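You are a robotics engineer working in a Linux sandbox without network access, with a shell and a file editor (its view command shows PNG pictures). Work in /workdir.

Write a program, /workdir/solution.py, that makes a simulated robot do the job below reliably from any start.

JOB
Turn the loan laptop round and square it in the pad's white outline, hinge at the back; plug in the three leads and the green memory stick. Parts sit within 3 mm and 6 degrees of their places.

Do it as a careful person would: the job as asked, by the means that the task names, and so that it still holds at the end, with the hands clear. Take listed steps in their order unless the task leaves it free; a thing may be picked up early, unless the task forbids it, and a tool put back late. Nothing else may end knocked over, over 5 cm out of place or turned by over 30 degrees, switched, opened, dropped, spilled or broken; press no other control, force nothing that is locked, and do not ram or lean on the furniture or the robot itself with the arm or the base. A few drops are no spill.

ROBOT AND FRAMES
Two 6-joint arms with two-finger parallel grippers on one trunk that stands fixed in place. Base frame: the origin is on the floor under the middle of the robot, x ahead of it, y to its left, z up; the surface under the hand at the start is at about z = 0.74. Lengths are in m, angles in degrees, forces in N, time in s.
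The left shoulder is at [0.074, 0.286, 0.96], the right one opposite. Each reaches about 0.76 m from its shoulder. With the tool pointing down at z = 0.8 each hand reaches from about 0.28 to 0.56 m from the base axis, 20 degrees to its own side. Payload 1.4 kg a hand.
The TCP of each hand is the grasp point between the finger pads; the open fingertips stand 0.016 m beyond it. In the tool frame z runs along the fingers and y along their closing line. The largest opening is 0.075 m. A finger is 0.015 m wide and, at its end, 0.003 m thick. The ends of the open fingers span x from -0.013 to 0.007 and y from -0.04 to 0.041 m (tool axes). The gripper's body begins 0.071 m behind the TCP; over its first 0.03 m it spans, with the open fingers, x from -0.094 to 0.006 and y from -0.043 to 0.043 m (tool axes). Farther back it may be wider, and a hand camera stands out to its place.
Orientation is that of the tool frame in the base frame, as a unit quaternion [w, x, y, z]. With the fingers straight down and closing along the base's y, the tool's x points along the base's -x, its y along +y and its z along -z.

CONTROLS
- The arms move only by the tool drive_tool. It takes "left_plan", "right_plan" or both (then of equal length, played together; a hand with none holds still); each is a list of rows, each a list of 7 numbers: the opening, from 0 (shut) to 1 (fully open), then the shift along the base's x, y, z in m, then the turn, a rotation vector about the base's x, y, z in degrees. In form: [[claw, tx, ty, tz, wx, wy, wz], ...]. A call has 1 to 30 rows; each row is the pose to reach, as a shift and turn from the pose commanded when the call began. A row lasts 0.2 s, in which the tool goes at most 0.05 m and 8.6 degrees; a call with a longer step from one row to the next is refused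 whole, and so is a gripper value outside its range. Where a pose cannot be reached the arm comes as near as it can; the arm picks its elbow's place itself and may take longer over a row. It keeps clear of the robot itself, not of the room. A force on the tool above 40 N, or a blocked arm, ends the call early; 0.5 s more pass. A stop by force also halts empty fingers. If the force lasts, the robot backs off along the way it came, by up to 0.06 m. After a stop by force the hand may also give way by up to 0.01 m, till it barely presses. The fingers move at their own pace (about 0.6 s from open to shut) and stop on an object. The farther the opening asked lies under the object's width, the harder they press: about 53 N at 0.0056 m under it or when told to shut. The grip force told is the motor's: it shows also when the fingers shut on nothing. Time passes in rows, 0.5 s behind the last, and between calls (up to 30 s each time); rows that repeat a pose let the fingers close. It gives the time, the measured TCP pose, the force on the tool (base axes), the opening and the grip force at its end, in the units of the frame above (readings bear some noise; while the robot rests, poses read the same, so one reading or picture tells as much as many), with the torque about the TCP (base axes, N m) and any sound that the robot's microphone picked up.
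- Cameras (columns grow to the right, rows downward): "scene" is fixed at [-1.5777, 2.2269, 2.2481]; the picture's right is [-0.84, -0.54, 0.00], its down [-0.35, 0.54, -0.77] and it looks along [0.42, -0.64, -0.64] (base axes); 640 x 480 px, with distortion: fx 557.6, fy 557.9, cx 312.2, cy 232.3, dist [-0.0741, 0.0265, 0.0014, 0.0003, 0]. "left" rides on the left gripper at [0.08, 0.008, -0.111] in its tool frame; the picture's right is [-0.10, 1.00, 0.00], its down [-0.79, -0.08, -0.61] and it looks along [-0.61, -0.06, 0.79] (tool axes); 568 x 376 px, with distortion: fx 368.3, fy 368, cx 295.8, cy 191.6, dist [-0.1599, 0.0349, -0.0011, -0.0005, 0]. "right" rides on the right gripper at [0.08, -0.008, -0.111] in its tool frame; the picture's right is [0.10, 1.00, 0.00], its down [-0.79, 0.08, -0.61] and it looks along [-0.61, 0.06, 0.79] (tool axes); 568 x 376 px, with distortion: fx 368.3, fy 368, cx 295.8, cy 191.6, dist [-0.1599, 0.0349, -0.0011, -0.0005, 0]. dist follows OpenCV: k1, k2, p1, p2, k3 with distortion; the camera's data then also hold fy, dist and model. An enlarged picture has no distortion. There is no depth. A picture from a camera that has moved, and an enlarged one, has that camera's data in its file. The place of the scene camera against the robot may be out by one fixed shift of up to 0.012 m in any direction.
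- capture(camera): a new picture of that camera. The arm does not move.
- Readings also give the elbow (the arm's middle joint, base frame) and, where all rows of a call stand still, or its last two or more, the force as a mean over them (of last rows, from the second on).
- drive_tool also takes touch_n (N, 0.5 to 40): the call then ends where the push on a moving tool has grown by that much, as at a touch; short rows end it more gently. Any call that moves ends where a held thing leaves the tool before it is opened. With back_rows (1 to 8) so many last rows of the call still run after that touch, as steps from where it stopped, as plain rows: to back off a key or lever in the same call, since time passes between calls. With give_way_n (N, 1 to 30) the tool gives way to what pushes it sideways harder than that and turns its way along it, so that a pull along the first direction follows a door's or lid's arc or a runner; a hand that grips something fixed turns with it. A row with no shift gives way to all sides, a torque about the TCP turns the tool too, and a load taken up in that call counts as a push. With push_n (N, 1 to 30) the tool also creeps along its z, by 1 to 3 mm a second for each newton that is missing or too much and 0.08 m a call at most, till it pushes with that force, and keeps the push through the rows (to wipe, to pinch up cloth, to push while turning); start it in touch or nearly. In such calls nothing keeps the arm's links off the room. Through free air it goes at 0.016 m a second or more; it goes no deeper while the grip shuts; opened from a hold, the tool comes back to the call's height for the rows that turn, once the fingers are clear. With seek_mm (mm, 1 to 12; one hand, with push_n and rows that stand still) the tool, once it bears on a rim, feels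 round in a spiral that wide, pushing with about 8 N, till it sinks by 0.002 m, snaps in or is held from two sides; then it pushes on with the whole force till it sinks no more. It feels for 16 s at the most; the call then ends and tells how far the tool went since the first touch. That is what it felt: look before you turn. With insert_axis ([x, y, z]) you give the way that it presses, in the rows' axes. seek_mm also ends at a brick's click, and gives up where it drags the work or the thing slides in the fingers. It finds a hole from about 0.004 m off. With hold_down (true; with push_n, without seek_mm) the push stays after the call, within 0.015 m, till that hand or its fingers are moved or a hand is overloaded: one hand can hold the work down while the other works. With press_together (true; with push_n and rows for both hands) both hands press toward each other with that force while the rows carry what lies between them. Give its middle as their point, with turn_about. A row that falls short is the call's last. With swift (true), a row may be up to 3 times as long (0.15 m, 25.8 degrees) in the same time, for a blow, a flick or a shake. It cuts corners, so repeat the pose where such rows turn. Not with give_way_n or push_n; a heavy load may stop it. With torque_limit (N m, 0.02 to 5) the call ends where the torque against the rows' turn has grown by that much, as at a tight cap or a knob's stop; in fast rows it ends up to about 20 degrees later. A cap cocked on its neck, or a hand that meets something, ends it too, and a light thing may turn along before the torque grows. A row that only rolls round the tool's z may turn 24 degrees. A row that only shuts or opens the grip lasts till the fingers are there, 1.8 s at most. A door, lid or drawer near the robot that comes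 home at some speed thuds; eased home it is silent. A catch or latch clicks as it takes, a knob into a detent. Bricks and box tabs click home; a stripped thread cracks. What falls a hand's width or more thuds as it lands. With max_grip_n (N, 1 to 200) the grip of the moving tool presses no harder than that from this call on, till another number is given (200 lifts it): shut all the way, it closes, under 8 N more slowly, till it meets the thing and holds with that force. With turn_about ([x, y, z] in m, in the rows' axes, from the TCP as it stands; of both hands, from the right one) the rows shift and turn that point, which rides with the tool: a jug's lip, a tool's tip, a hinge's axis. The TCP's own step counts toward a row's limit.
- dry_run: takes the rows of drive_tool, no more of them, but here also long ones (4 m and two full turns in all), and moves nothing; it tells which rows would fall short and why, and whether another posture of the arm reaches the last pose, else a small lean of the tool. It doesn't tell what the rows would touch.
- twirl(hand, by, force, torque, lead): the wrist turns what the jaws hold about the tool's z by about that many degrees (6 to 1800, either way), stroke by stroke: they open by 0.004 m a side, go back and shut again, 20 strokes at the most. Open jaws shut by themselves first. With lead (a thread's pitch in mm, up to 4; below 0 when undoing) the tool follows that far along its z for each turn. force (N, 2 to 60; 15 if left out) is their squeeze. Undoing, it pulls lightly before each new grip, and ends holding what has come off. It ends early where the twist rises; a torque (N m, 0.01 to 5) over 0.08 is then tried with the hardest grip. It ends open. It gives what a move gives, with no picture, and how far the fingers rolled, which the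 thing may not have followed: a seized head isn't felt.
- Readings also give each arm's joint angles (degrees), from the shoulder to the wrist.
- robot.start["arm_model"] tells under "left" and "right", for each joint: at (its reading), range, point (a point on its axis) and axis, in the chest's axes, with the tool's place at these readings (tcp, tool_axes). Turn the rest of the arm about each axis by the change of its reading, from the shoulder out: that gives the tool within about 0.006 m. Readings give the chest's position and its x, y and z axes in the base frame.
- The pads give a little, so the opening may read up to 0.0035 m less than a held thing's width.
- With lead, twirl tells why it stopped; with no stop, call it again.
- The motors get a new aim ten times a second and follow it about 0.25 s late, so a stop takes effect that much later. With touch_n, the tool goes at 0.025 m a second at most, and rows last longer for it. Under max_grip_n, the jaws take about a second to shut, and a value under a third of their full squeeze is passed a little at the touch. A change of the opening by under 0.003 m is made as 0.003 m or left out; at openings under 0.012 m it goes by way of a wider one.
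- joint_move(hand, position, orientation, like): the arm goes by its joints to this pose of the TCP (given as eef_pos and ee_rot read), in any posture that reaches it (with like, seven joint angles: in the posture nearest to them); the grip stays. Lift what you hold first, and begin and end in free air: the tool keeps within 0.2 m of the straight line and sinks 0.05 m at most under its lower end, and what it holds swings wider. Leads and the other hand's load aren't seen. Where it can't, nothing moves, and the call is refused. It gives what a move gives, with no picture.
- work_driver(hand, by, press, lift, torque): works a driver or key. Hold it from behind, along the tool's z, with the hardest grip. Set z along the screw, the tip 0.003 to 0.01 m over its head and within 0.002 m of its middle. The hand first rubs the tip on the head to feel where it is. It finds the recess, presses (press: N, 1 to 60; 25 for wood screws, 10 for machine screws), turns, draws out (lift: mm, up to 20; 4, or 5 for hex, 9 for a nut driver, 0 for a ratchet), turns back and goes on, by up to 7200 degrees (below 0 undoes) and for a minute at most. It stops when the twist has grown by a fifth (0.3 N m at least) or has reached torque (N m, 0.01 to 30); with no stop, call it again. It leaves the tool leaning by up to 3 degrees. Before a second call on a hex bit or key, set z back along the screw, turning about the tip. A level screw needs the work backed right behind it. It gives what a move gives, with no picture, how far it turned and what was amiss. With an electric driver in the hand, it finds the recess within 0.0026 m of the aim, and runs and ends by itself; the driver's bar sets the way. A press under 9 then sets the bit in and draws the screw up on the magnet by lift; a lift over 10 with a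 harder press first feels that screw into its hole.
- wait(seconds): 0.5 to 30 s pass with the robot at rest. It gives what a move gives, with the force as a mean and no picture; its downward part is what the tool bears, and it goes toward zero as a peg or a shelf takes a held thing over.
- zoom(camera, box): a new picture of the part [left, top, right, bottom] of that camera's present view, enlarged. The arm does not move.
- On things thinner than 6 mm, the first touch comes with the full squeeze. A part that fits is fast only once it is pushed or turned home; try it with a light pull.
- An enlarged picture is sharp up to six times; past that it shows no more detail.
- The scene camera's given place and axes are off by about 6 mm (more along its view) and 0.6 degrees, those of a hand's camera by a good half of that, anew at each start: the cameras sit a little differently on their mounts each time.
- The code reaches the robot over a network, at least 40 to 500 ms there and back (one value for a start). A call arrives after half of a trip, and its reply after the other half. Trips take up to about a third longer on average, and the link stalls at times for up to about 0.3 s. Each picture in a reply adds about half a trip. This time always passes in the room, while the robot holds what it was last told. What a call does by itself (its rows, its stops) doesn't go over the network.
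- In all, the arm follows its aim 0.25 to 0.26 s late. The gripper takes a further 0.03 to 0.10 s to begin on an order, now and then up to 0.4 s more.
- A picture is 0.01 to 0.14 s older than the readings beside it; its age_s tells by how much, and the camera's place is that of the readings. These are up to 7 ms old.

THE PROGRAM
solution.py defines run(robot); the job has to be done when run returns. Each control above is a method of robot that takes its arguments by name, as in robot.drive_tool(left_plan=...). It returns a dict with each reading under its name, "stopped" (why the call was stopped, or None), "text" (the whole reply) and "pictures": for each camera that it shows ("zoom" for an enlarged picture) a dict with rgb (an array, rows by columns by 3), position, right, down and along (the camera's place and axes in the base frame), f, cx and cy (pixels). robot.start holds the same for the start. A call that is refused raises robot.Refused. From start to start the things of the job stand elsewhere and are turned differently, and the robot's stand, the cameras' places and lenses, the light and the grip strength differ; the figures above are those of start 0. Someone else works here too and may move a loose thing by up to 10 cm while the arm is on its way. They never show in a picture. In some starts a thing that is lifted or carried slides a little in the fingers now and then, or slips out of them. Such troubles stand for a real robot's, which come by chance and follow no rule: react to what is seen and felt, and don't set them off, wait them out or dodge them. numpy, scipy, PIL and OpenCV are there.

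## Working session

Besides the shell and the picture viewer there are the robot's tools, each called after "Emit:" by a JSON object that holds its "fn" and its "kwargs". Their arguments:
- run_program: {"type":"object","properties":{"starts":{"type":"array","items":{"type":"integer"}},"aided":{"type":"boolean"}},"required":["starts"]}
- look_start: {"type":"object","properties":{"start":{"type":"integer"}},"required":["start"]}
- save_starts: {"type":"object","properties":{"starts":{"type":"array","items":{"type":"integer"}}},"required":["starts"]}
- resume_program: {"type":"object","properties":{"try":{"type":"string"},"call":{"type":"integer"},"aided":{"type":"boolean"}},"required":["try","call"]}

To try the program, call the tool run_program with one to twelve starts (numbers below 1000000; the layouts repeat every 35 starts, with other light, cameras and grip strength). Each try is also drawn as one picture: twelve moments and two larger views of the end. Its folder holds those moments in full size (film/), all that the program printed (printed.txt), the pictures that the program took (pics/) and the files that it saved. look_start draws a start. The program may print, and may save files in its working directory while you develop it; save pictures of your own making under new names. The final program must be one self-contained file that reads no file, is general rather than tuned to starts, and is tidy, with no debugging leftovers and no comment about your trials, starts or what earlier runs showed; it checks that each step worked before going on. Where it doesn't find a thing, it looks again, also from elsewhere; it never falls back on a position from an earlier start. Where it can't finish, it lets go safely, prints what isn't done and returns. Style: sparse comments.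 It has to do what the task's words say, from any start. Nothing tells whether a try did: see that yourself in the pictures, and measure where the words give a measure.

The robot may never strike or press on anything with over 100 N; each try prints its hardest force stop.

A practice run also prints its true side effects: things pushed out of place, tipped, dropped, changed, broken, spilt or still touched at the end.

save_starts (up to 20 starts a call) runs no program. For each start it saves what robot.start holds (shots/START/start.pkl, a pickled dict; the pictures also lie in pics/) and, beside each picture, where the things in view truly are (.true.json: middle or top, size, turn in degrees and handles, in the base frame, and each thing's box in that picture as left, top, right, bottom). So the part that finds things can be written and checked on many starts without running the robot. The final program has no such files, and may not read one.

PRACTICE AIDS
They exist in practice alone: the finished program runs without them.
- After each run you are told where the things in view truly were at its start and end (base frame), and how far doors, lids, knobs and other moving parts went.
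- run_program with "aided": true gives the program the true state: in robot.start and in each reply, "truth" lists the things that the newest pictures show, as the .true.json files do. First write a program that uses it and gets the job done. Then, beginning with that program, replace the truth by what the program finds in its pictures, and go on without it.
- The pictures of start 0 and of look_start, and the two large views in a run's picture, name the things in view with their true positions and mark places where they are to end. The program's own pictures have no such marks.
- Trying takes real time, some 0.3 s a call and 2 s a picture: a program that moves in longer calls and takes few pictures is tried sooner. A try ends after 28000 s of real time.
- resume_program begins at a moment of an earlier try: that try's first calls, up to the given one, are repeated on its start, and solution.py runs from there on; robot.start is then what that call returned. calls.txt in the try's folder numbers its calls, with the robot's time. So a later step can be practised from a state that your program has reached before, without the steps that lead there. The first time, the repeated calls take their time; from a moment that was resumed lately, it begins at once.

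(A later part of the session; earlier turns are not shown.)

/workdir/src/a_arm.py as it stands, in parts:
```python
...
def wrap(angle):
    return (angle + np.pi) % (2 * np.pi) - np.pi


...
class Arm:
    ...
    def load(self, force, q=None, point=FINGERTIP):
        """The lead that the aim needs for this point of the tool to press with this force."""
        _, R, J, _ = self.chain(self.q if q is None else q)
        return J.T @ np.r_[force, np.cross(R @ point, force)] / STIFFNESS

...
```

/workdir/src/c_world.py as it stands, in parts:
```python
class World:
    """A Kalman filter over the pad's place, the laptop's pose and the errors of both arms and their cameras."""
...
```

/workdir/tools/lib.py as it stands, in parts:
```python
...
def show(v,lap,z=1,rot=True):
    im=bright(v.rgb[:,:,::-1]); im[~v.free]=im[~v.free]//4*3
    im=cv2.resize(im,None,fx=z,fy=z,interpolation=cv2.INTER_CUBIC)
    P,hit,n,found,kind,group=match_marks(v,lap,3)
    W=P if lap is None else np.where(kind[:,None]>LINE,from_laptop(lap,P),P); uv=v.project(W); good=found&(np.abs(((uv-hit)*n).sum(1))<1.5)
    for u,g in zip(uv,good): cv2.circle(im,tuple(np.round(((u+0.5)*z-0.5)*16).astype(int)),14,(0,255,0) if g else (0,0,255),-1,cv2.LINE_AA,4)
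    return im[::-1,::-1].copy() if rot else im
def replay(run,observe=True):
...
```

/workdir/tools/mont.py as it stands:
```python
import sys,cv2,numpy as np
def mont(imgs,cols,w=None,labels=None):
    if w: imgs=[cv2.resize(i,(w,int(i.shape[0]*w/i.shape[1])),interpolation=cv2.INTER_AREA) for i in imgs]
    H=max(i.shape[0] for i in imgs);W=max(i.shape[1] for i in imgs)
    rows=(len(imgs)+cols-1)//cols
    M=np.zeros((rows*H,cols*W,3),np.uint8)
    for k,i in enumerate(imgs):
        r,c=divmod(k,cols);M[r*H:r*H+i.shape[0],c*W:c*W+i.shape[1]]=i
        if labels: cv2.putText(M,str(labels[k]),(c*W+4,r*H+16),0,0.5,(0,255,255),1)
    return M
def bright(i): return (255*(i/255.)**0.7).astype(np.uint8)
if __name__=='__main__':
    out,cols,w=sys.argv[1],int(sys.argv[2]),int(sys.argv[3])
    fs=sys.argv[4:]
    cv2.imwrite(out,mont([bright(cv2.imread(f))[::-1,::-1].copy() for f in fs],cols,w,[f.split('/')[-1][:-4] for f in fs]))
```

```bash
cd /workdir && ./sh 027_start48 1 400 'creep\|   F \| look ' | sed -n 8,70p | cut -c1-150
```

```text
101 ===== black power lead
111 scan [ -81.8 -379.1 263.9] 0.59
 fit 115 black 0.89 [-0.2 0.2 0.1] [-0.1 -0. -0.9]
115 hover [ 109.4 -335. 5.4] ([ 109.2, -332.3, 4.9], -1) ([ 110., -335., 5.], 0.0, 90) (38, 0, False)
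120 take True 0.0121 [ 108.4 -338.2 -1.1] miss [-0.8 -1. 0.5]
121 held [ 108.5 -332.3 4.9] ([ 109., -335., 6.], -1.0, 90) nose [ 24.3 -146.7 -5.9]
 fit 122 black 1.0 [ 0. -2.6 -0.3] [-0.1 -0. 0. ]
122 gauged [ 108.3 -334.9 5.3] ([ 109., -335., 6.], -1.0, 90)
125 held [ 82.5 -216.9 11.1] ([ 84., -218., 10.], 0.0, 90) nose [ -0.4 -33.3 -0.4]
 fit 126 black 0.27 [0. 0.5 1.8] [ 0.6 -0. 0. ]
132 held [ 83.8 -193.1 12. ] ([ 84., -193., 12.], 1.0, 90) nose [-0.1 -8. 1.3]
138 lined [0. 0.] [2.4 0.7 1. ] twist 4 q [ 20.4 61.4 64.2 33.3 54.2 -62.6]
139 F 2 [1.8 1.7 1.2] [ 1.9 -1.7 0.3] [1.5 0.9 0. ] []
140 F 2 [ 0.7 1.8 -0.7] [ 2.5 -2.3 2. ] [1.9 1.5 2.2] []
141 F 4 [-0.1 3.1 0.4] [-1.4 -5.4 1.5] [0.7 1. 1.4] []
142 F 6 [-0.6 4.7 0.7] [-4.4 -7.2 3. ] [-1.6 3.6 2.3] []
143 F 9 [-1.6 9.2 1.7] [-0.4 -8.9 -0.3] [-0.9 6.8 4.7] []
144 F 12 [-2.1 14.7 2.2] [ -1.8 -11.5 -0.2] [0.6 9.2 5.6] ['snap']
145 F 0 [0.2 9.7 1.3] [ 0.7 -1.7 2.5] [1.6 1.6 1.1] []
145 PRESS black IN [ 0.7 -0.2] [0.2 9.7 1.3]
 fit 151 black 0.62 [-0.3 4.7 -0. ] [0.1 0.5 0.6]
151 seen_home black False ([ 84., -176., 11.], 1.0, 90)
156 scan [ -94.9 -257.3 262.6] 1.0
 fit 157 black 0.66 [0.2 0.6 0. ] [0.1 0.1 0.5]
157 seen_home black True ([ 84., -176., 11.], 1.0, 90)
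157 ===== yellow network lead
167 scan [ -99.3 -414.1 279.3] 0.65
 fit 171 yellow 1.0 [-0.1 -0.6 0.6] [ 0.1 -0. 0.1]
171 hover [ 48.5 -303.2 4.8] ([ 49.4, -298.5, 4.4], 3) ([ 49.1, -300.5, 5. ], 3.0, 90) (30, 0, False)
176 take True 0.0139 [ 49.5 -305.3 -1.9] miss [-0.2 -1.8 -0.4]
177 held [ 49.2 -298.5 4.4] ([ 49.1, -300.5, 5. ], 3.0, 90) nose [ 15.1 -109.5 -5.2]
 fit 178 yellow 1.0 [-0. -0.9 -0.1] [-0. -0. 0.]
178 gauged [ 49.4 -298.7 4.9] ([ 49.1, -300.5, 5. ], 3.0, 90)
181 held [ 34.8 -215.5 16.8] ([ 35. , -218.5, 14. ], 0.0, 90) nose [ 2.9 -28.4 5.1]
 fit 182 yellow 1.0 [ 0. -1. -2.] [ 0. 0. -0.]
188 held [ 32.4 -194.4 13. ] ([ 33. , -196.5, 13. ], 0.0, 90) nose [ 0.3 -6.4 2.4]
195 lined [0. 0.] [-0.2 2.7 -0.4] twist 0 q [ 24.5 54.6 75.4 34.3 60.8 -59.8]
196 F 2 [0.5 4.6 0.5] [-1.6 -2.1 1.3] [0.6 0.8 0.8] []
197 F 2 [0.1 5.2 0.2] [-0.7 -3. 1.6] [0.2 1.9 1.8] []
198 F 4 [0.1 6.9 0.6] [-2. -5.3 1.2] [-0.4 1.5 0.9] []
199 F 6 [-0.6 10.6 0.6] [-2.8 -7.5 0.3] [0.1 4.4 2.6] []
200 F 9 [-0.8 13.3 1.2] [ -3.6 -10.9 0.8] [-1.1 6.4 2.3] []
201 F 12 [-1.2 17. 1.8] [ -4. -13.1 1.4] [-0.6 9.2 3.1] []
202 F 15 [-1.6 21. 2.1] [ -5.9 -16.3 1.6] [ 0.3 11.9 1.7] ['snap']
203 F 0 [ 0.2 14.9 1.1] [ 1.9 -1.7 1.3] [0.3 1. 0.9] []
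203 PRESS yellow IN [0.1 1. ] [ 0.2 14.9 1.1]
 fit 209 yellow 0.93 [ 0. 1. -0.1] [-0.1 0.3 0.2]
209 seen_home yellow True ([ 33. , -175.5, 11. ], 0.0, 90)
209 ===== white screen lead
219 scan [-164.1 -288.5 282.9] 0.63
 fit 223 white 0.88 [-0. -0.4 0.7] [-0. -0.1 -0.2]
223 hover [ -14.8 -345.9 3.9] ([ -14.5, -345. , 4.3], -6) ([ -14.8, -345.3, 4. ], -6.0, 90) (30, 0, False)
228 take True 0.013 [ -17.6 -350.7 -2.2] miss [-2.6 -0.7 -1.5]
229 held [ -16.9 -344.7 4.3] ([ -16.8, -345.3, 4. ], -6.0, 90) nose [ 4.9 -162.3 -6. ]
 fit 230 white 1.0 [-0. -1.8 -0.1] [-0.1 -0. 0. ]
230 gauged [ -17.2 -346.5 3.9] ([ -16.8, -345.3, 4. ], -6.0, 90)
233 held [ -23.2 -212. 12.2] ([ -21. , -214.3, 12. ], 0.0, 90) nose [ -1.7 -31.7 1.3]
 fit 234 white 1.0 [-0. 0.1 -0. ] [-0.5 -0. 0. ]
240 held [ -21.7 -189.4 12.3] ([ -20. , -190.3, 12. ], 1.0, 90) nose [-1.5 -7.8 1.7]
248 lined [0. 0.] [0.4 0.9 0.3] twist 0 q [ 28.2 45.5 92.8 24.2 61.8 -55.6]
249 F 2 [0.4 1.3 0.4] [-1.3 -4.6 4.9] [-1.3 1.4 1. ] []
250 F 2 [0.3 1.5 0.3] [-0.8 -4.4 5.2] [-0.7 1.7 1.8] []
251 F 4 [-0.1 2.5 0.7] [-2.5 -7.1 2.8] [0.8 1.9 1.6] []
```

View /workdir/runs/027_start48/fits0.png

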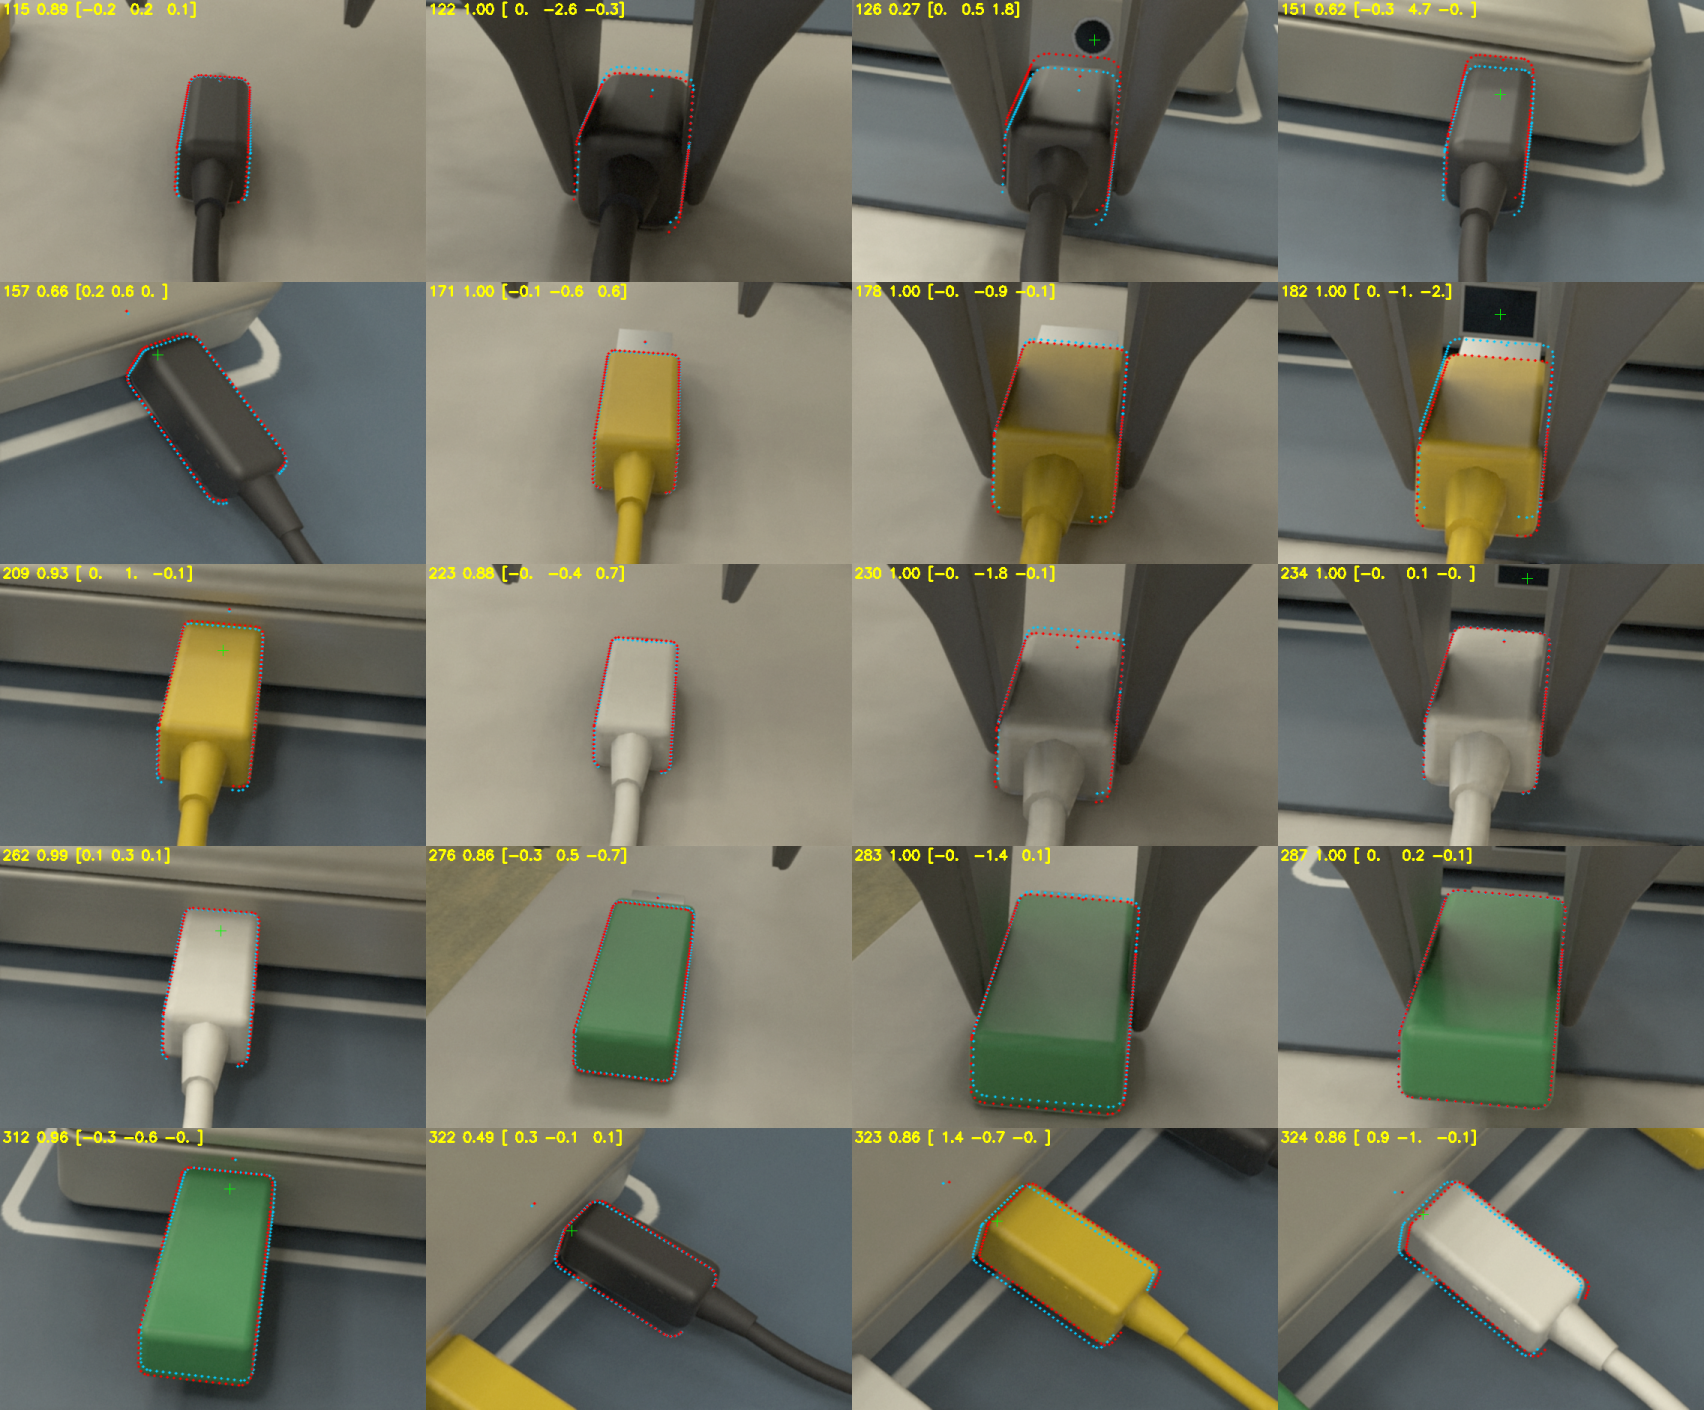

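```bash
cd /workdir && cat tools/lib.py; ls tools; ls runs/027_start73 | head -30
```

```text
import glob,pickle,time,sys,json
for f in sorted(glob.glob('/workdir/src/[a-x]_*.py')): exec(compile(open(f).read(),f,'exec'))
from mont import mont,bright
np.set_printoptions(precision=1,suppress=True,linewidth=200)
class Fake:
    def __init__(s,start): s.start=start
def load_start(s): return Fake(pickle.load(open(f'/workdir/shots/{s}/start.pkl','rb')))
ORG={0:(.42,.145),3:(.42,.045),7:(.47,.245),10:(.37,.045),12:(.52,.045),15:(.47,.045),25:(.52,.145),26:(.32,.145),32:(.47,.195)}
for ks,o in(((1,2,5,9,14,30),(.37,.195)),((4,18,22,31),(.37,.145)),((6,8,24),(.37,.245)),((11,19),(.47,.095)),((13,27,29),(.47,.145)),((16,23),(.37,.095)),((17,33),(.42,.195)),((20,34),(.42,.145)),((21,28),(.42,.245))):
    for k in ks: ORG[k]=o
def truelap(T,s=None):
    T={t['name']:t for t in T}; L=T['loan laptop']; l=T['loan laptop lid']
    h=np.array(l['pivot'])-np.array(L['centre']); a=np.degrees(np.arctan2(h[1],h[0]))
    y=L['yaw']+90; y=y+180*np.round((a-y)/180); o=(0,0) if s is None else ORG[s%35]
    return np.array([L['centre'][0]-o[0],L['centre'][1]-o[1],wrap(np.radians(y))])
def show(v,lap,z=1,rot=True):
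    im=bright(v.rgb[:,:,::-1]); im[~v.free]=im[~v.free]//4*3
    im=cv2.resize(im,None,fx=z,fy=z,interpolation=cv2.INTER_CUBIC)
    P,hit,n,found,kind,group=match_marks(v,lap,3)
    W=P if lap is None else np.where(kind[:,None]>LINE,from_laptop(lap,P),P); uv=v.project(W); good=found&(np.abs(((uv-hit)*n).sum(1))<1.5)
    for u,g in zip(uv,good): cv2.circle(im,tuple(np.round(((u+0.5)*z-0.5)*16).astype(int)),14,(0,255,0) if g else (0,0,255),-1,cv2.LINE_AA,4)
    return im[::-1,::-1].copy() if rot else im
def replay(run,observe=True):
    log=pickle.load(open(glob.glob(f'/workdir/runs/{run}*')[0]+'/log.pkl','rb')); b=Body(Fake(log[0][2])); w=World(b); whole={}; n0=0
    if log[0][1]:
        s=pickle.load(open(log[0][1],'rb')); n=len(s['x']); w.x[:n]=s['x']; w.P[:n,:n]=s['P']; w.found=True; b.take(s['reply']); n0=s['n']
        for a,(aim,claw,seen) in zip(b.arms,s['arms']): a.aim,a.claw,w.seen_at[a]=aim,claw,seen
    for i,(name,kw,r) in enumerate(log[1:],n0+1):
        if 'left_joint angles' in r: b.take(r)
        v=None
        if name in('capture','zoom'):
            a=b.left if kw['camera']=='left' else b.right; o=b.right if a is b.left else b.left
            if name=='capture':
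                v=whole[a]=View(r['pictures'][a.hand],a); v.sound=v.placed=None; observe and w.observe(v,o)
            else: v=View(r['pictures']['zoom'],a,whole[a]); w.place_camera(v)
        yield i,name,kw,r,v,b,w
NAMES=('black power plug','yellow network plug','white screen plug','green memory stick')
def draw_part(im,v,part,pose,z=1,col=(0,0,255),o=(0,0)):
    p,R=pose; P=part.silhouette((v.p-p)@R)[0]; P=np.vstack([P,[0,part.half[1]+part.nose,0]])
    for u in v.project(p+P@R.T): cv2.circle(im,tuple(np.round(((u-o+0.5)*z-0.5)*16).astype(int)),14,col,-1,cv2.LINE_AA,4)
def crop_part(v,part,pose,size=280,half=0.032,label='',extra=None):
    c=v.project(pose[0]); h=half*v.f[0]/norm(pose[0]-v.p); z=size/2/h; o=c-h
    im=cv2.warpAffine(bright(v.rgb[:,:,::-1]),np.array([[z,0,(0.5-o[0])*z-0.5],[0,z,(0.5-o[1])*z-0.5]]),(size,size),flags=cv2.INTER_CUBIC)
    if extra is not None: draw_part(im,v,part,extra,z,(255,200,0),o)
    draw_part(im,v,part,pose,z,(0,0,255),o); im=im[::-1,::-1].copy(); cv2.putText(im,label,(3,14),0,0.45,(0,255,255),1); return im
def true_part(t,part,s):
    c=np.array(t['centre'])-[*ORG[s%35],.741]; R=rz(t['yaw']*DEG); return c-R[:,1]*(part.nose-0.01*part.corded)/2,R
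arm.py
ba.py
base.py
cam.py
dbg.py
e1.py
e10.py
e11.py
e12.py
e13.py
e14.py
e15.py
e2.py
e3.py
e4.py
e5.py
e6.py
e7.py
e8.py
e9.py
ed.py
full.py
kin.py
lib.py
mont.py
plot.py
summ.py
t1.py
t_aim.py
t_all.py
t_det.py
t_det2.py
t_find.py
t_lag.py
t_parts.py
t_plan.py
t_reach.py
t_rep.py
t_track.py
vis.py
calls.txt
film
film.png
fits0.png
log.pkl
pairs.pkl
pics
printed.txt
snap_plug_black_1.pkl
snap_plug_black_2.pkl
snap_plug_black_3.pkl
snap_plug_black_4.pkl
snap_plug_green_1.pkl
snap_plug_green_2.pkl
snap_plug_white_1.pkl
snap_plug_yellow_1.pkl
solution.py
trace.txt
```

```bash
cd /workdir && cat > /tmp/t1.py <<'E'
from lib import *
# margins of every search in the 027 runs
al=World.align; se=World.search
REC=[]
def align(s,*a,**k):
    f=al(s,*a,**k); REC.append(f); return f
def search(s,view,starts):
    REC.clear(); was=s.found; r=se(s,view,starts)
    fs=sorted(REC,key=lambda f:-f['score'])
    if fs:
        riv=[f['score'] for f in fs if abs(wrap(f['x'][6]-fs[0]['x'][6]))>0.5]
        print('  search',CUR[0]+1,view.arm.hand,'found' if was else 'new',bool(r),'score',fs[0]['score'],'pad',fs[0]['pad'],'lap',fs[0]['laptop'],'sound',fs[0]['sound'],fs[0]['both'],'rival',max(riv,default=None),np.round(fs[0]['x'][4:7]*[1e3,1e3,57.3]))
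    else: print('  search none')
    return r
World.align=align; World.search=search
CUR=[0]
for s in (44,48,51,58,73,99,102,115):
    print(s); ims=[]
    for i,name,kw,r,v,b,w in replay(f'027_start{s}'):
        CUR[0]=i
        if s==73 and i==245: cv2.imwrite('/tmp/a.png',show(v,np.array([0,-0.001,0]),2))
        if s==73 and i>246: break
        if s==48 and i<14 and v is not None: ims.append(bright(v.rgb[:,:,::-1])[::-1,::-1])
    if ims: cv2.imwrite('/tmp/b.png',np.vstack([np.hstack((ims+[ims[0]*0]*6)[k:k+3]) for k in (0,3)]))
E
time ./py /tmp/t1.py
```

```text
44
  search 5 left new True score 258 pad 166 lap 97 sound True True rival 185 [-31.  85. 280.]
  search 17 left found True score 233 pad 146 lap 91 sound True True rival 197 [  0. -42. 312.]
  search 25 left found True score 239 pad 114 lap 129 sound True True rival 179 [ 52.  25. 332.]
  search 33 left found True score 249 pad 117 lap 137 sound True True rival 189 [ 37. -12. 340.]
  search 41 left found False score 188 pad 83 lap 123 sound True True rival 170 [-16.   1. 354.]
  search 49 left found True score 258 pad 130 lap 132 sound True True rival 183 [ 7. -3.  3.]
  search 66 left found True score 223 pad 121 lap 107 sound True True rival 161 [-1. -3.  0.]
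  search 77 left found True score 232 pad 132 lap 106 sound True True rival 165 [-0. -0.  0.]
  search 90 right found True score 138 pad 81 lap 60 sound True True rival 42 [-0.  0.  0.]
  search 244 right found False score 44 pad 37 lap 15 sound True True rival 40 [-54. -58. 269.]
  search 270 right found False score 77 pad 53 lap 26 sound True False rival 40 [ -3. -29. 179.]
  search 290 right found False score 149 pad 94 lap 79 sound False True rival 115 [1. 1. 0.]
48
  search 5 left new False score 339 pad 279 lap 79 sound True False rival 258 [ 78. 237.  20.]
  search 7 left new False score 260 pad 219 lap 64 sound True True rival 250 [ 68. 261.  20.]
  search 9 left new False score 310 pad 268 lap 48 sound True False rival 258 [ 70. 260.  20.]
  search 11 left new False score 294 pad 237 lap 73 sound True False rival 222 [ 89. 203.  20.]
  search 13 left new False score 247 pad 211 lap 56 sound True False rival 233 [ 71. 254.  18.]
  search 18 left new False score 342 pad 279 lap 81 sound True False rival 260 [ 77. 237.  20.]
  search 20 left new True score 308 pad 218 lap 102 sound True True rival 268 [ 69. 260.  19.]
  search 32 left found True score 271 pad 170 lap 103 sound True True rival 208 [ -5. 231.   5.]
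  search 40 left found True score 260 pad 153 lap 114 sound True True rival 207 [  1. 131.  -0.]
  search 48 left found True score 291 pad 146 lap 148 sound True True rival 200 [ 4. -7.  2.]
  search 64 right found True score 269 pad 158 lap 113 sound True True rival 185 [ 4. -2.  1.]
  search 89 left found True score 264 pad 155 lap 114 sound True True rival 207 [-1. -0. -1.]
  search 101 left found True score 308 pad 151 lap 164 sound True True rival 223 [ 1. -0.  0.]
  search 121 right found False score -9 pad 0 lap 0 sound False False rival -9 [1. 0. 0.]
  search 167 right found False score 5 pad 14 lap 0 sound False False rival 5 [1. 0. 0.]
  search 293 right found False score 77 pad 71 lap 22 sound True False rival 45 [ -7.   1. 180.]
51
  search 5 left new True score 327 pad 217 lap 114 sound True True rival 230 [  9.  30. 247.]
  search 17 left found True score 218 pad 110 lap 126 sound True True rival 170 [  8. -66. 279.]
  search 25 left found True score 199 pad 106 lap 104 sound True True rival 165 [-17.  27. 303.]
  search 34 right found True score 313 pad 178 lap 141 sound True True rival 239 [ 57.  79. 326.]
  search 43 left found True score 292 pad 161 lap 136 sound True True rival 217 [ 17. -10. 353.]
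  search 51 left found True score 270 pad 156 lap 118 sound True True rival 201 [  3.  -9. 356.]
  search 65 right found True score 239 pad 125 lap 117 sound True True rival 177 [  4.  -4. 358.]
  search 92 left found True score 239 pad 132 lap 111 sound True True rival 166 [ -1.  -2. 360.]
  search 167 right found False score 109 pad 108 lap 5 sound True False rival 100 [ -4.  -1. 540.]
  search 204 right found True score 263 pad 120 lap 151 sound True True rival 90 [ -0.  -1. 360.]
58
  search 5 left new True score 358 pad 225 lap 138 sound True True rival 293 [ -9.  -5. 152.]
  search 17 left found True score 255 pad 128 lap 148 sound True True rival 198 [ 50. -30. 129.]
  search 26 right found True score 297 pad 168 lap 133 sound True True rival 241 [22. 62. 99.]
  search 35 left found True score 281 pad 185 lap 100 sound True True rival 196 [ 15. -15.  71.]
  search 43 left found True score 275 pad 156 lap 133 sound True True rival 195 [43. 43. 48.]
  search 52 right found False score 300 pad 212 lap 100 sound True True rival 282 [ -8. 104.  27.]
  search 61 left found True score 289 pad 147 lap 149 sound True True rival 213 [14. 24.  6.]
  search 69 left found True score 289 pad 164 lap 132 sound True True rival 222 [ 2. 21.  3.]
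  search 77 left found True score 235 pad 130 lap 109 sound True True rival 145 [ 2.  3. -1.]
  search 98 left found True score 322 pad 156 lap 173 sound True True rival 270 [ 2. -1. -0.]
  search 113 left found False score 74 pad 60 lap 17 sound True False rival 28 [-1. -1.  1.]
  search 120 right found False score 12 pad 16 lap 0 sound True False rival 12 [ 2. -0. -0.]
  search 163 left found False score 65 pad 49 lap 18 sound True False rival 31 [-2. -0.  0.]
  search 297 right found False score 47 pad 61 lap 21 sound True False rival 32 [-2.  2.  1.]
73
  search 5 left new True score 423 pad 306 lap 144 sound True True rival 366 [ 46. 141. 318.]
  search 17 left found True score 289 pad 163 lap 132 sound True True rival 228 [ -4.  50. 339.]
  search 25 left found True score 233 pad 110 lap 131 sound True True rival 184 [-19.   7. 350.]
  search 34 right found True score 300 pad 135 lap 170 sound True True rival 206 [14.  3.  1.]
  search 50 left found True score 316 pad 235 lap 89 sound True True rival 252 [-2.  5. -0.]
  search 67 left found True score 270 pad 162 lap 113 sound True True rival 202 [-2. -1. -0.]
  search 78 right found True score 223 pad 155 lap 73 sound True True rival 129 [-0. -0.  0.]
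  search 245 right found True score 133 pad 110 lap 55 sound True True rival 86 [ -3.   1. 180.]
99
  search 5 left new True score 388 pad 258 lap 137 sound True True rival 320 [ 22.  75. 263.]
  search 17 left found True score 293 pad 158 lap 139 sound True True rival 184 [ 25. -32. 292.]
  search 25 left found True score 313 pad 183 lap 135 sound True True rival 255 [-19.  63. 318.]
  search 33 left found True score 322 pad 170 lap 162 sound True True rival 245 [ 47.  32. 345.]
  search 41 left found True score 267 pad 162 lap 111 sound True True rival 206 [  6.  38. 356.]
  search 49 left found True score 324 pad 203 lap 125 sound True True rival 254 [ 6.  7. -1.]
  search 63 left found True score 331 pad 158 lap 175 sound True True rival 275 [ 5.  0. -0.]
  search 75 left found True score 269 pad 159 lap 115 sound True True rival 213 [-1.  0.  1.]
  search 116 right found False score 10 pad 11 lap 0 sound True False rival 10 [-0.  0.  0.]
  search 286 right found False score 69 pad 66 lap 18 sound True False rival 40 [ -6.   1. 180.]
102
  search 5 left new True score 403 pad 277 lap 133 sound True True rival 287 [ 20. 142.   1.]
  search 8 right found False score 242 pad 180 lap 91 sound False True rival 190 [ 20. 142.   1.]
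  search 17 left found True score 263 pad 140 lap 127 sound True True rival 199 [12. 55.  3.]
  search 25 left found True score 311 pad 187 lap 132 sound True True rival 253 [15.  9.  1.]
  search 48 left found True score 240 pad 140 lap 107 sound True True rival 167 [ 0. 12.  0.]
  search 62 left found True score 271 pad 159 lap 115 sound True True rival 217 [-0.  2.  0.]
  search 98 right found False score 19 pad 19 lap 0 sound True False rival 19 [ 0.  1. -0.]
  search 133 right found True score 136 pad 84 lap 64 sound True True rival 91 [ 2.  0. -0.]
  search 186 right found False score 46 pad 55 lap 39 sound False True rival 28 [ 3. -1. -1.]
  search 222 right found False score 23 pad 47 lap 7 sound False False rival 13 [ -4.   1. 179.]
  search 277 right found False score 98 pad 109 lap 10 sound True False rival 88 [ -2.   1. 180.]
  search 295 right found False score 75 pad 70 lap 21 sound True False rival 50 [ -8.   1. 180.]
115
  search 5 left new True score 395 pad 230 lap 171 sound True True rival 327 [ 41.  99. 343.]
  search 17 left found True score 311 pad 155 lap 161 sound True True rival 242 [ 18.  21. 357.]
  search 25 left found True score 241 pad 106 lap 139 sound True True rival 170 [ 18.   5. 357.]
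  search 33 left found True score 302 pad 207 lap 98 sound True True rival 234 [-2.  6.  1.]
  search 50 left found True score 199 pad 89 lap 113 sound True True rival 116 [-2.  2. -0.]
  search 66 right found True score 233 pad 164 lap 72 sound True True rival 167 [ 0.  2. -0.]
  search 252 right found False score 51 pad 58 lap 10 sound True False rival 28 [-4. -1. -0.]
  search 276 right found False score 53 pad 53 lap 16 sound True False rival 31 [ 0. -0. -0.]
  search 280 right found False score 66 pad 48 lap 26 sound True False rival 18 [ -0. -36. 179.]
  search 287 right found False score 58 pad 55 lap 16 sound True False rival 39 [  4. -36. 173.]
  search 308 right found False score 143 pad 98 lap 73 sound False True rival 131 [-0. -0. -0.]
real	1m2.030s
user	1m0.942s
sys	0m1.004s
```

View /tmp/a.png

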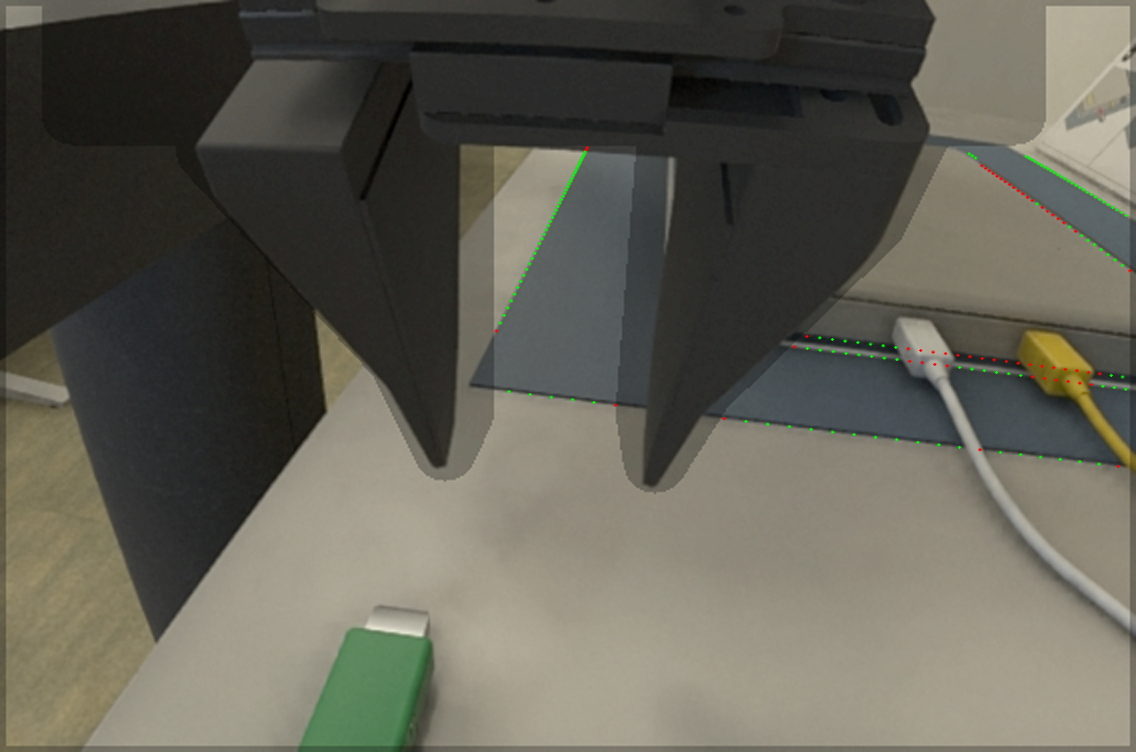

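View /tmp/b.png

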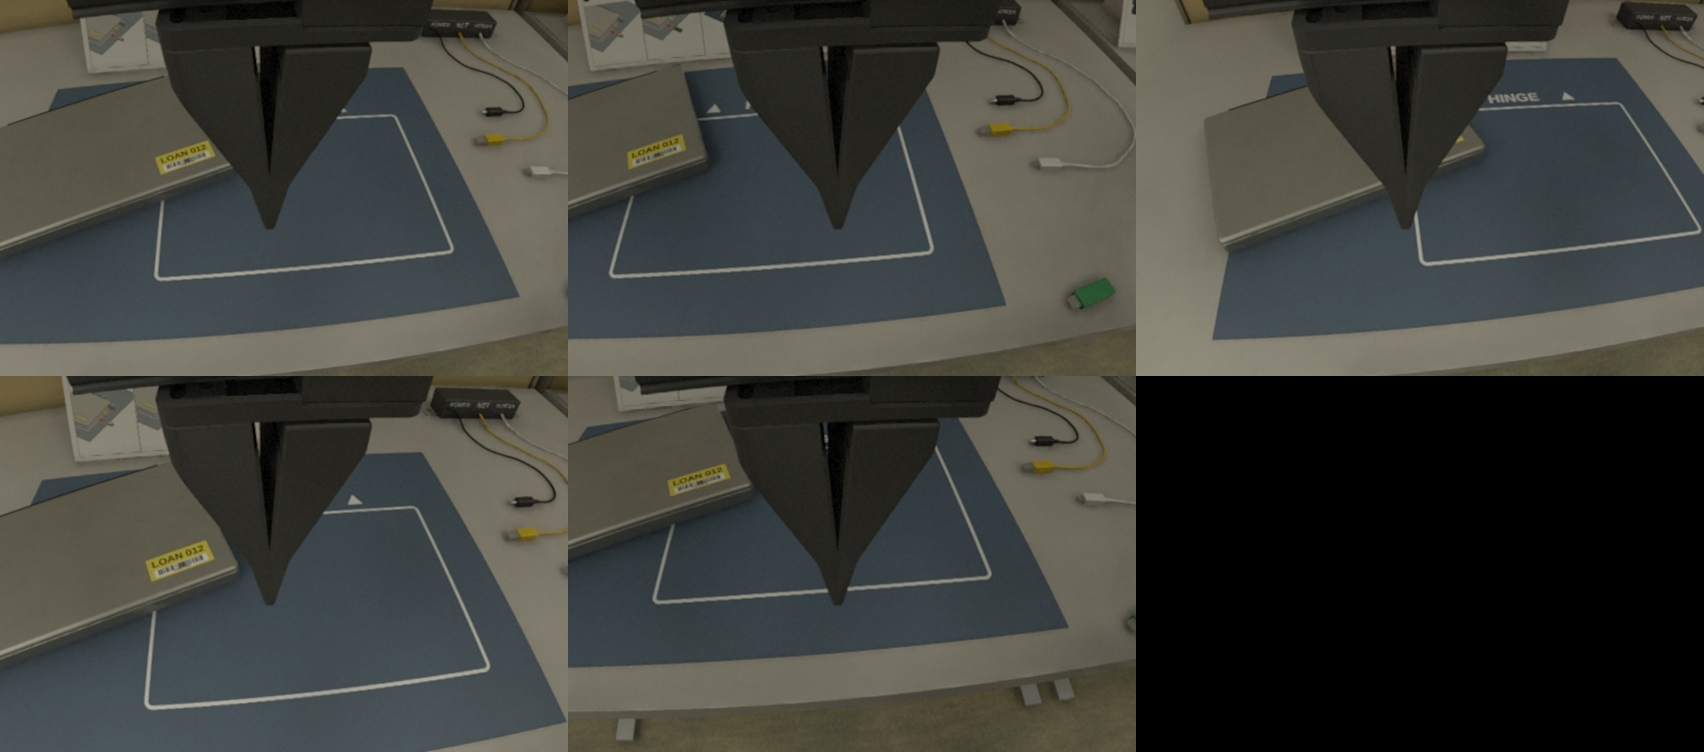

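```bash
cd /workdir && ./sh 027_start44 1 400 'creep\| look ' | grep -A22 "=== white" | cut -c1-150;  ./sh 027_start102 1 400 'creep\| look ' | grep -A75 "=== yellow" | cut -c1-150
```

```text
180 ===== white screen lead
190 scan [ -55.6 -444.1 291.4] 0.64
 fit 194 white 0.88 [ 0. -0.8 0.8] [-0.1 0. -1. ]
194 hover [ 0.4 -289.3 3.9] ([ -0.8, -287.8, 3.8], -3) ([ -0.9, -289.3, 4. ], -3.0, 90) (30, 0, False)
199 take True 0.0129 [ -3. -294.5 -2.1] miss [-2. -1.7 -0.9]
200 held [ -2.7 -287.7 3.8] ([ -1.9, -289.3, 4. ], -3.0, 90) nose [ 21.3 -103.7 -5.7]
 fit 201 white 1.0 [-0. -0.3 -0. ] [-0. -0. 0.]
201 gauged [ -2. -287.2 4. ] ([ -1.9, -289.3, 4. ], -3.0, 90)
204 held [ -24.2 -212.2 11.5] ([ -24. , -215.2, 10. ], 0.0, 89) nose [ -1.8 -31.3 -0.9]
 fit 205 white 0.92 [-0. 0.5 1.1] [ 0.4 -0. 0. ]
211 held [ -23. -190.6 13.6] ([ -22. , -192.2, 14. ], 0.0, 90) nose [ 0. -8.7 3. ]
217 lined [0. 0.] [0.7 0.9 0.5] twist 0 q [ 42.1 35.2 111.9 10.3 66.7 -43.4]
218 F 2 [0.6 1.4 0.7] [ 0.3 -3.7 4.4] [-0.2 2.4 0.2] []
219 F 2 [0.5 1.8 0.6] [-0.7 -4.1 5.8] [0.4 1.6 0.6] []
220 F 2 [0.5 1.9 0.7] [-0.2 -5.3 5.7] [0. 1.8 1.4] []
221 F 2 [0.4 1.9 0.6] [-1.8 -5.8 5.5] [-0.8 2. 0.5] []
222 F 2 [0.4 2. 0.4] [-1.4 -7. 6.9] [-0.2 1.4 -0.5] []
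223 F 4 [0.5 2.8 1. ] [-1.6 -7.3 6.1] [-0.1 1.9 -0.6] []
224 F 6 [0.5 3.5 1.3] [-1.9 -9.9 6.3] [-0.4 2.8 2.9] []
225 F 9 [0.9 4.2 1.6] [ -2.4 -13.7 6.6] [-0.2 5.6 1.9] []
226 F 12 [0.4 6.9 2. ] [ 0.5 -15.2 5.5] [ 1. 10.2 4.2] []
227 F 15 [ 0.6 11.6 2.5] [ -2.5 -20.3 7. ] [-1. 12. 1.9] ['snap']
228 F 0 [0.6 6.9 1.4] [ 0.8 -2.4 3.1] [0.7 0.8 1. ] []
134 ===== yellow network lead
144 scan [-125.8 -361.1 280.9] 0.68
 fit 148 yellow 0.99 [-0.2 0.2 0.1] [ 0.1 0.1 -0. ]
148 hover [ 68.2 -292.2 4.5] ([ 66.3, -289.3, 4.1], 8) ([ 66.2, -291.5, 5. ], 8.0, 90) (30, 0, False)
153 take True 0.0141 [ 68.8 -295.4 -1.7] miss [ 1.8 -1.1 0.2]
154 held [ 67.9 -289.1 4.1] ([ 69.2, -291.5, 5. ], 7.0, 90) nose [ 33.9 -102.5 -5.9]
 fit 155 yellow 1.0 [0. 1.9 0.1] [ 0.1 0. -0. ]
155 gauged [ 68.5 -288. 5.2] ([ 69.2, -291.5, 5. ], 7.0, 90)
158 held [ 29.1 -216.3 11.3] ([ 29. , -220.5, 10. ], 0.0, 89) nose [ -2. -30.2 -1.2]
 fit 159 yellow 1.0 [ 0. -0.2 0. ] [ 0.7 0. -0. ]
165 held [ 31.1 -193.5 13.2] ([ 31. , -196.5, 14. ], 0.0, 90) nose [ 0.5 -6.6 2.4]
168 lined [0. 0.] [2.5 1.4 0.1] twist 0 q [ 29.9 60.4 64.1 38. 62.7 -61.4]
169 F 2 [2.3 2.7 0.9] [ 2.9 -1.9 0.3] [-0.4 1.8 -0.3] []
170 F 2 [2. 2.8 0.1] [-3.2 -4.9 0.6] [-0.8 0.7 0.3] []
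171 F 2 [1.9 2.9 0. ] [-3.1 -4.7 1. ] [-0.4 2.6 0.1] []
172 F 2 [1.8 3.2 0. ] [-1.7 -4.4 0.7] [-0.1 1.6 1. ] []
173 F 2 [2.2 3.2 0.6] [ 4.2 -1.4 -0.7] [-0.8 2.4 1.2] []
174 F 4 [1.6 4.2 0.4] [ 2.5 -4.1 0.2] [0.1 1.9 1.2] []
175 F 6 [1.5 4.9 0.1] [ 1.2 -6.3 0.6] [-1. 3.6 1.6] []
176 F 9 [1.4 6.1 0.6] [ -1.1 -10.7 0.5] [-0.9 6.3 2.7] []
177 F 12 [1.2 7.5 0.9] [ -4. -15.3 0.5] [0.1 8.4 2.5] []
178 F 15 [1.1 8.6 1.3] [ -3.6 -18.7 0.5] [ 1.1 12.3 3.4] []
179 F 18 [ 1.2 10. 1.7] [ -4.7 -20.8 1.1] [ 0.3 14. 4.9] []
180 F 21 [ 1.2 11.4 2.3] [ -4.7 -24.9 1.5] [ 0. 17.1 6.8] []
181 F 24 [ 1.4 12.8 2.7] [ -3.9 -26.8 1.2] [ 0.4 19.7 8.7] []
182 F 27 [ 1.3 13.9 3. ] [ -5.3 -31.3 1.5] [-0.4 22.6 7.7] []
183 F 0 [ 2.6 2.8 -0.3] [3.7 0.2 0.6] [-1.9 1. 1.8] []
183 PRESS yellow MISS [2.2 1.4] [ 2.6 2.8 -0.3]
186 held [ 28.7 -217.6 7.6] ([ 27. , -217.5, 7. ], 0.0, 90) nose [ -2.2 -29.8 -3.1]
 fit 187 yellow 1.0 [ 0. -0.3 -0.1] [ 0.7 0. -0. ]
193 held [ 28.6 -194. 12.2] ([ 28. , -196.5, 13. ], 0.0, 90) nose [-2.2 -6.8 1.4]
198 lined [0. 0.] [-0.2 2. -0.3] twist 0 q [ 30.2 60.2 64.4 38.1 63.1 -61.1]
199 F 2 [0.5 4.6 0.1] [-2.5 -1. -0.1] [-0.3 1. -0.3] []
200 F 2 [0.2 5.2 0. ] [-4.8 -3.8 0.4] [-1. 2.6 0. ] []
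201 F 4 [0.1 7.8 0.3] [-4.8 -6.4 0.9] [-1.3 2.7 -0.3] []
202 F 6 [ 0.1 11.2 0.8] [-3.2 -7.6 0.7] [0.7 4. 0.8] []
203 F 9 [-0.3 13.6 1.1] [ -3.7 -11.7 0.5] [-0.1 7. 2.6] []
204 F 12 [-0.1 17.9 1.7] [ -4. -13.2 0. ] [-1.2 9.9 3. ] []
205 F 15 [-0.1 21.5 2.1] [ -2.2 -16.9 1.5] [ 0.4 12. 4.1] ['snap']
206 F 0 [ 0.3 15.2 0.5] [-1.8 -1. 1.2] [-1.3 2.3 1.8] []
206 PRESS yellow IN [0.2 0.8] [ 0.3 15.2 0.5]
 fit 212 yellow 0.92 [-0.2 0.7 -0.1] [-0.1 0.1 0.1]
212 seen_home yellow True ([ 31. , -175.5, 11. ], 0.0, 90)
212 ===== white screen lead
222 scan [-193.8 -363.1 281.2] 0.7
 fit 226 white 0.88 [ 0.6 -0.3 0.6] [-0.1 -0.1 -1.8]
226 hover [ -22.5 -316.2 3.6] ([ -21.3, -317.3, 3.9], 7) ([ -21.2, -318.3, 4. ], 7.0, 90) (30, 0, False)
231 take True 0.013 [ -19.5 -322.6 -1.9] miss [ 1.2 -0.3 -0.8]
232 held [ -20.2 -317.2 3.9] ([ -19.2, -318.3, 4. ], 7.0, 90) nose [ -1.2 -135.3 -5.9]
 fit 233 white 0.77 [0. 0.5 0. ] [ 0. -0. 0.]
233 gauged [ -19.7 -316.4 4.1] ([ -19.2, -318.3, 4. ], 7.0, 90)
236 held [ -22.1 -211.1 11.7] ([ -22. , -215.2, 10. ], 0.0, 90) nose [ -1.2 -32.5 -1.5]
 fit 237 white 1.0 [-0. 0.1 1. ] [ 1.7 -0. 0. ]
243 held [ -20.7 -187.5 13.5] ([ -21. , -189.2, 14. ], 0.0, 90) nose [ 0.8 -6.9 3. ]
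250 lined [0. 0.] [ 0.6 0.7 -0. ] twist 0 q [ 34.1 50.7 82.8 27.3 63.9 -56.8]
251 F 2 [1. 1.5 0.3] [ 1.2 -2.5 0.3] [2.1 2.2 0.4] []
252 F 2 [ 0.5 2. -0. ] [-3. -4.8 2.9] [ 1.2 1.2 -0.5] []
253 F 4 [0.8 3.2 0.6] [-2.2 -5.1 1.5] [-0.3 1.4 1.8] []
254 F 6 [0.7 4.5 1.1] [ 0.7 -6.7 0.7] [-0.2 3.2 1.2] []
255 F 9 [0.3 5.9 1.2] [ 0.6 -10.1 2.7] [0.7 6.5 1.1] []
256 F 12 [0.3 8. 1.6] [ -2.2 -14.4 2.8] [0.1 9.1 2.1] []
257 F 15 [ 0.2 13. 2.2] [ -2.4 -16.4 3.5] [ 1. 12.4 3. ] ['snap']
258 F 0 [0.5 7.5 0.7] [-1.4 -2.6 3.5] [-1.5 1.5 1.2] []
258 PRESS white IN [0.5 0.9] [0.5 7.5 0.7]
 fit 264 white 1.0 [ 0.1 0.3 -0. ] [-0.5 -0.3 0.3]
264 seen_home white True ([ -21. , -175.3, 11. ], 0.0, 90)
264 ===== green memory stick
274 scan [-230. -295.6 279.2] 0.64
 fit 278 green 0.95 [-0.2 0.2 -0.1] [ 0.4 0.1 -0.4]
278 hover [-111.1 -328.7 4.5] ([-112.2, -326.6, 3.2], -33) ([-111.7, -328.2, 4. ], -33.0, 90) (30, 0, False)
283 take True 0.0169 [-113.4 -330.3 -1.9] miss [-0.4 -2.4 -0.1]
284 held [-111.4 -327.1 3.2] ([-109.8, -330.1, 4. ], -34.0, 90) nose [ -19.6 -140.8 -6.4]
 fit 285 green 1.0 [-0. -0.2 0.2] [ 0.4 0. -0. ]
285 gauged [-109.8 -327.9 4.2] ([-109.8, -330.1, 4. ], -34.0, 90)
288 held [ -74.4 -220.9 11.8] ([ -75., -224., 11.], 0.0, 89) nose [ -1.7 -30.5 -0.8]
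 fit 289 green 1.0 [-0. 0.1 0.3] [ 0.3 0. -0. ]
```

```bash
cd /workdir && cat > /tmp/t2.py <<'E'
from lib import *
ims=[]
for s,calls in ((44,(201,205)),(102,(233,237)),(58,(131,135)),(99,(117,121))):
    log=pickle.load(open(f'runs/027_start{s}/log.pkl','rb'))
    for c in calls:
        name,kw,r=log[c]; im=bright(r['pictures']['zoom']['rgb'][:,:,::-1].astype(np.float32))[::-1,::-1].copy()
        cv2.putText(im,f'{s} {c} {kw["box"]}',(3,18),0,0.6,(0,255,255),2); ims.append(im)
cv2.imwrite('/tmp/a.png',cv2.resize(np.vstack([np.hstack(ims[k:k+2]) for k in range(0,8,2)]),None,fx=0.8,fy=0.8,interpolation=cv2.INTER_AREA))
E
./py /tmp/t2.py
```

```text
(no output)
```

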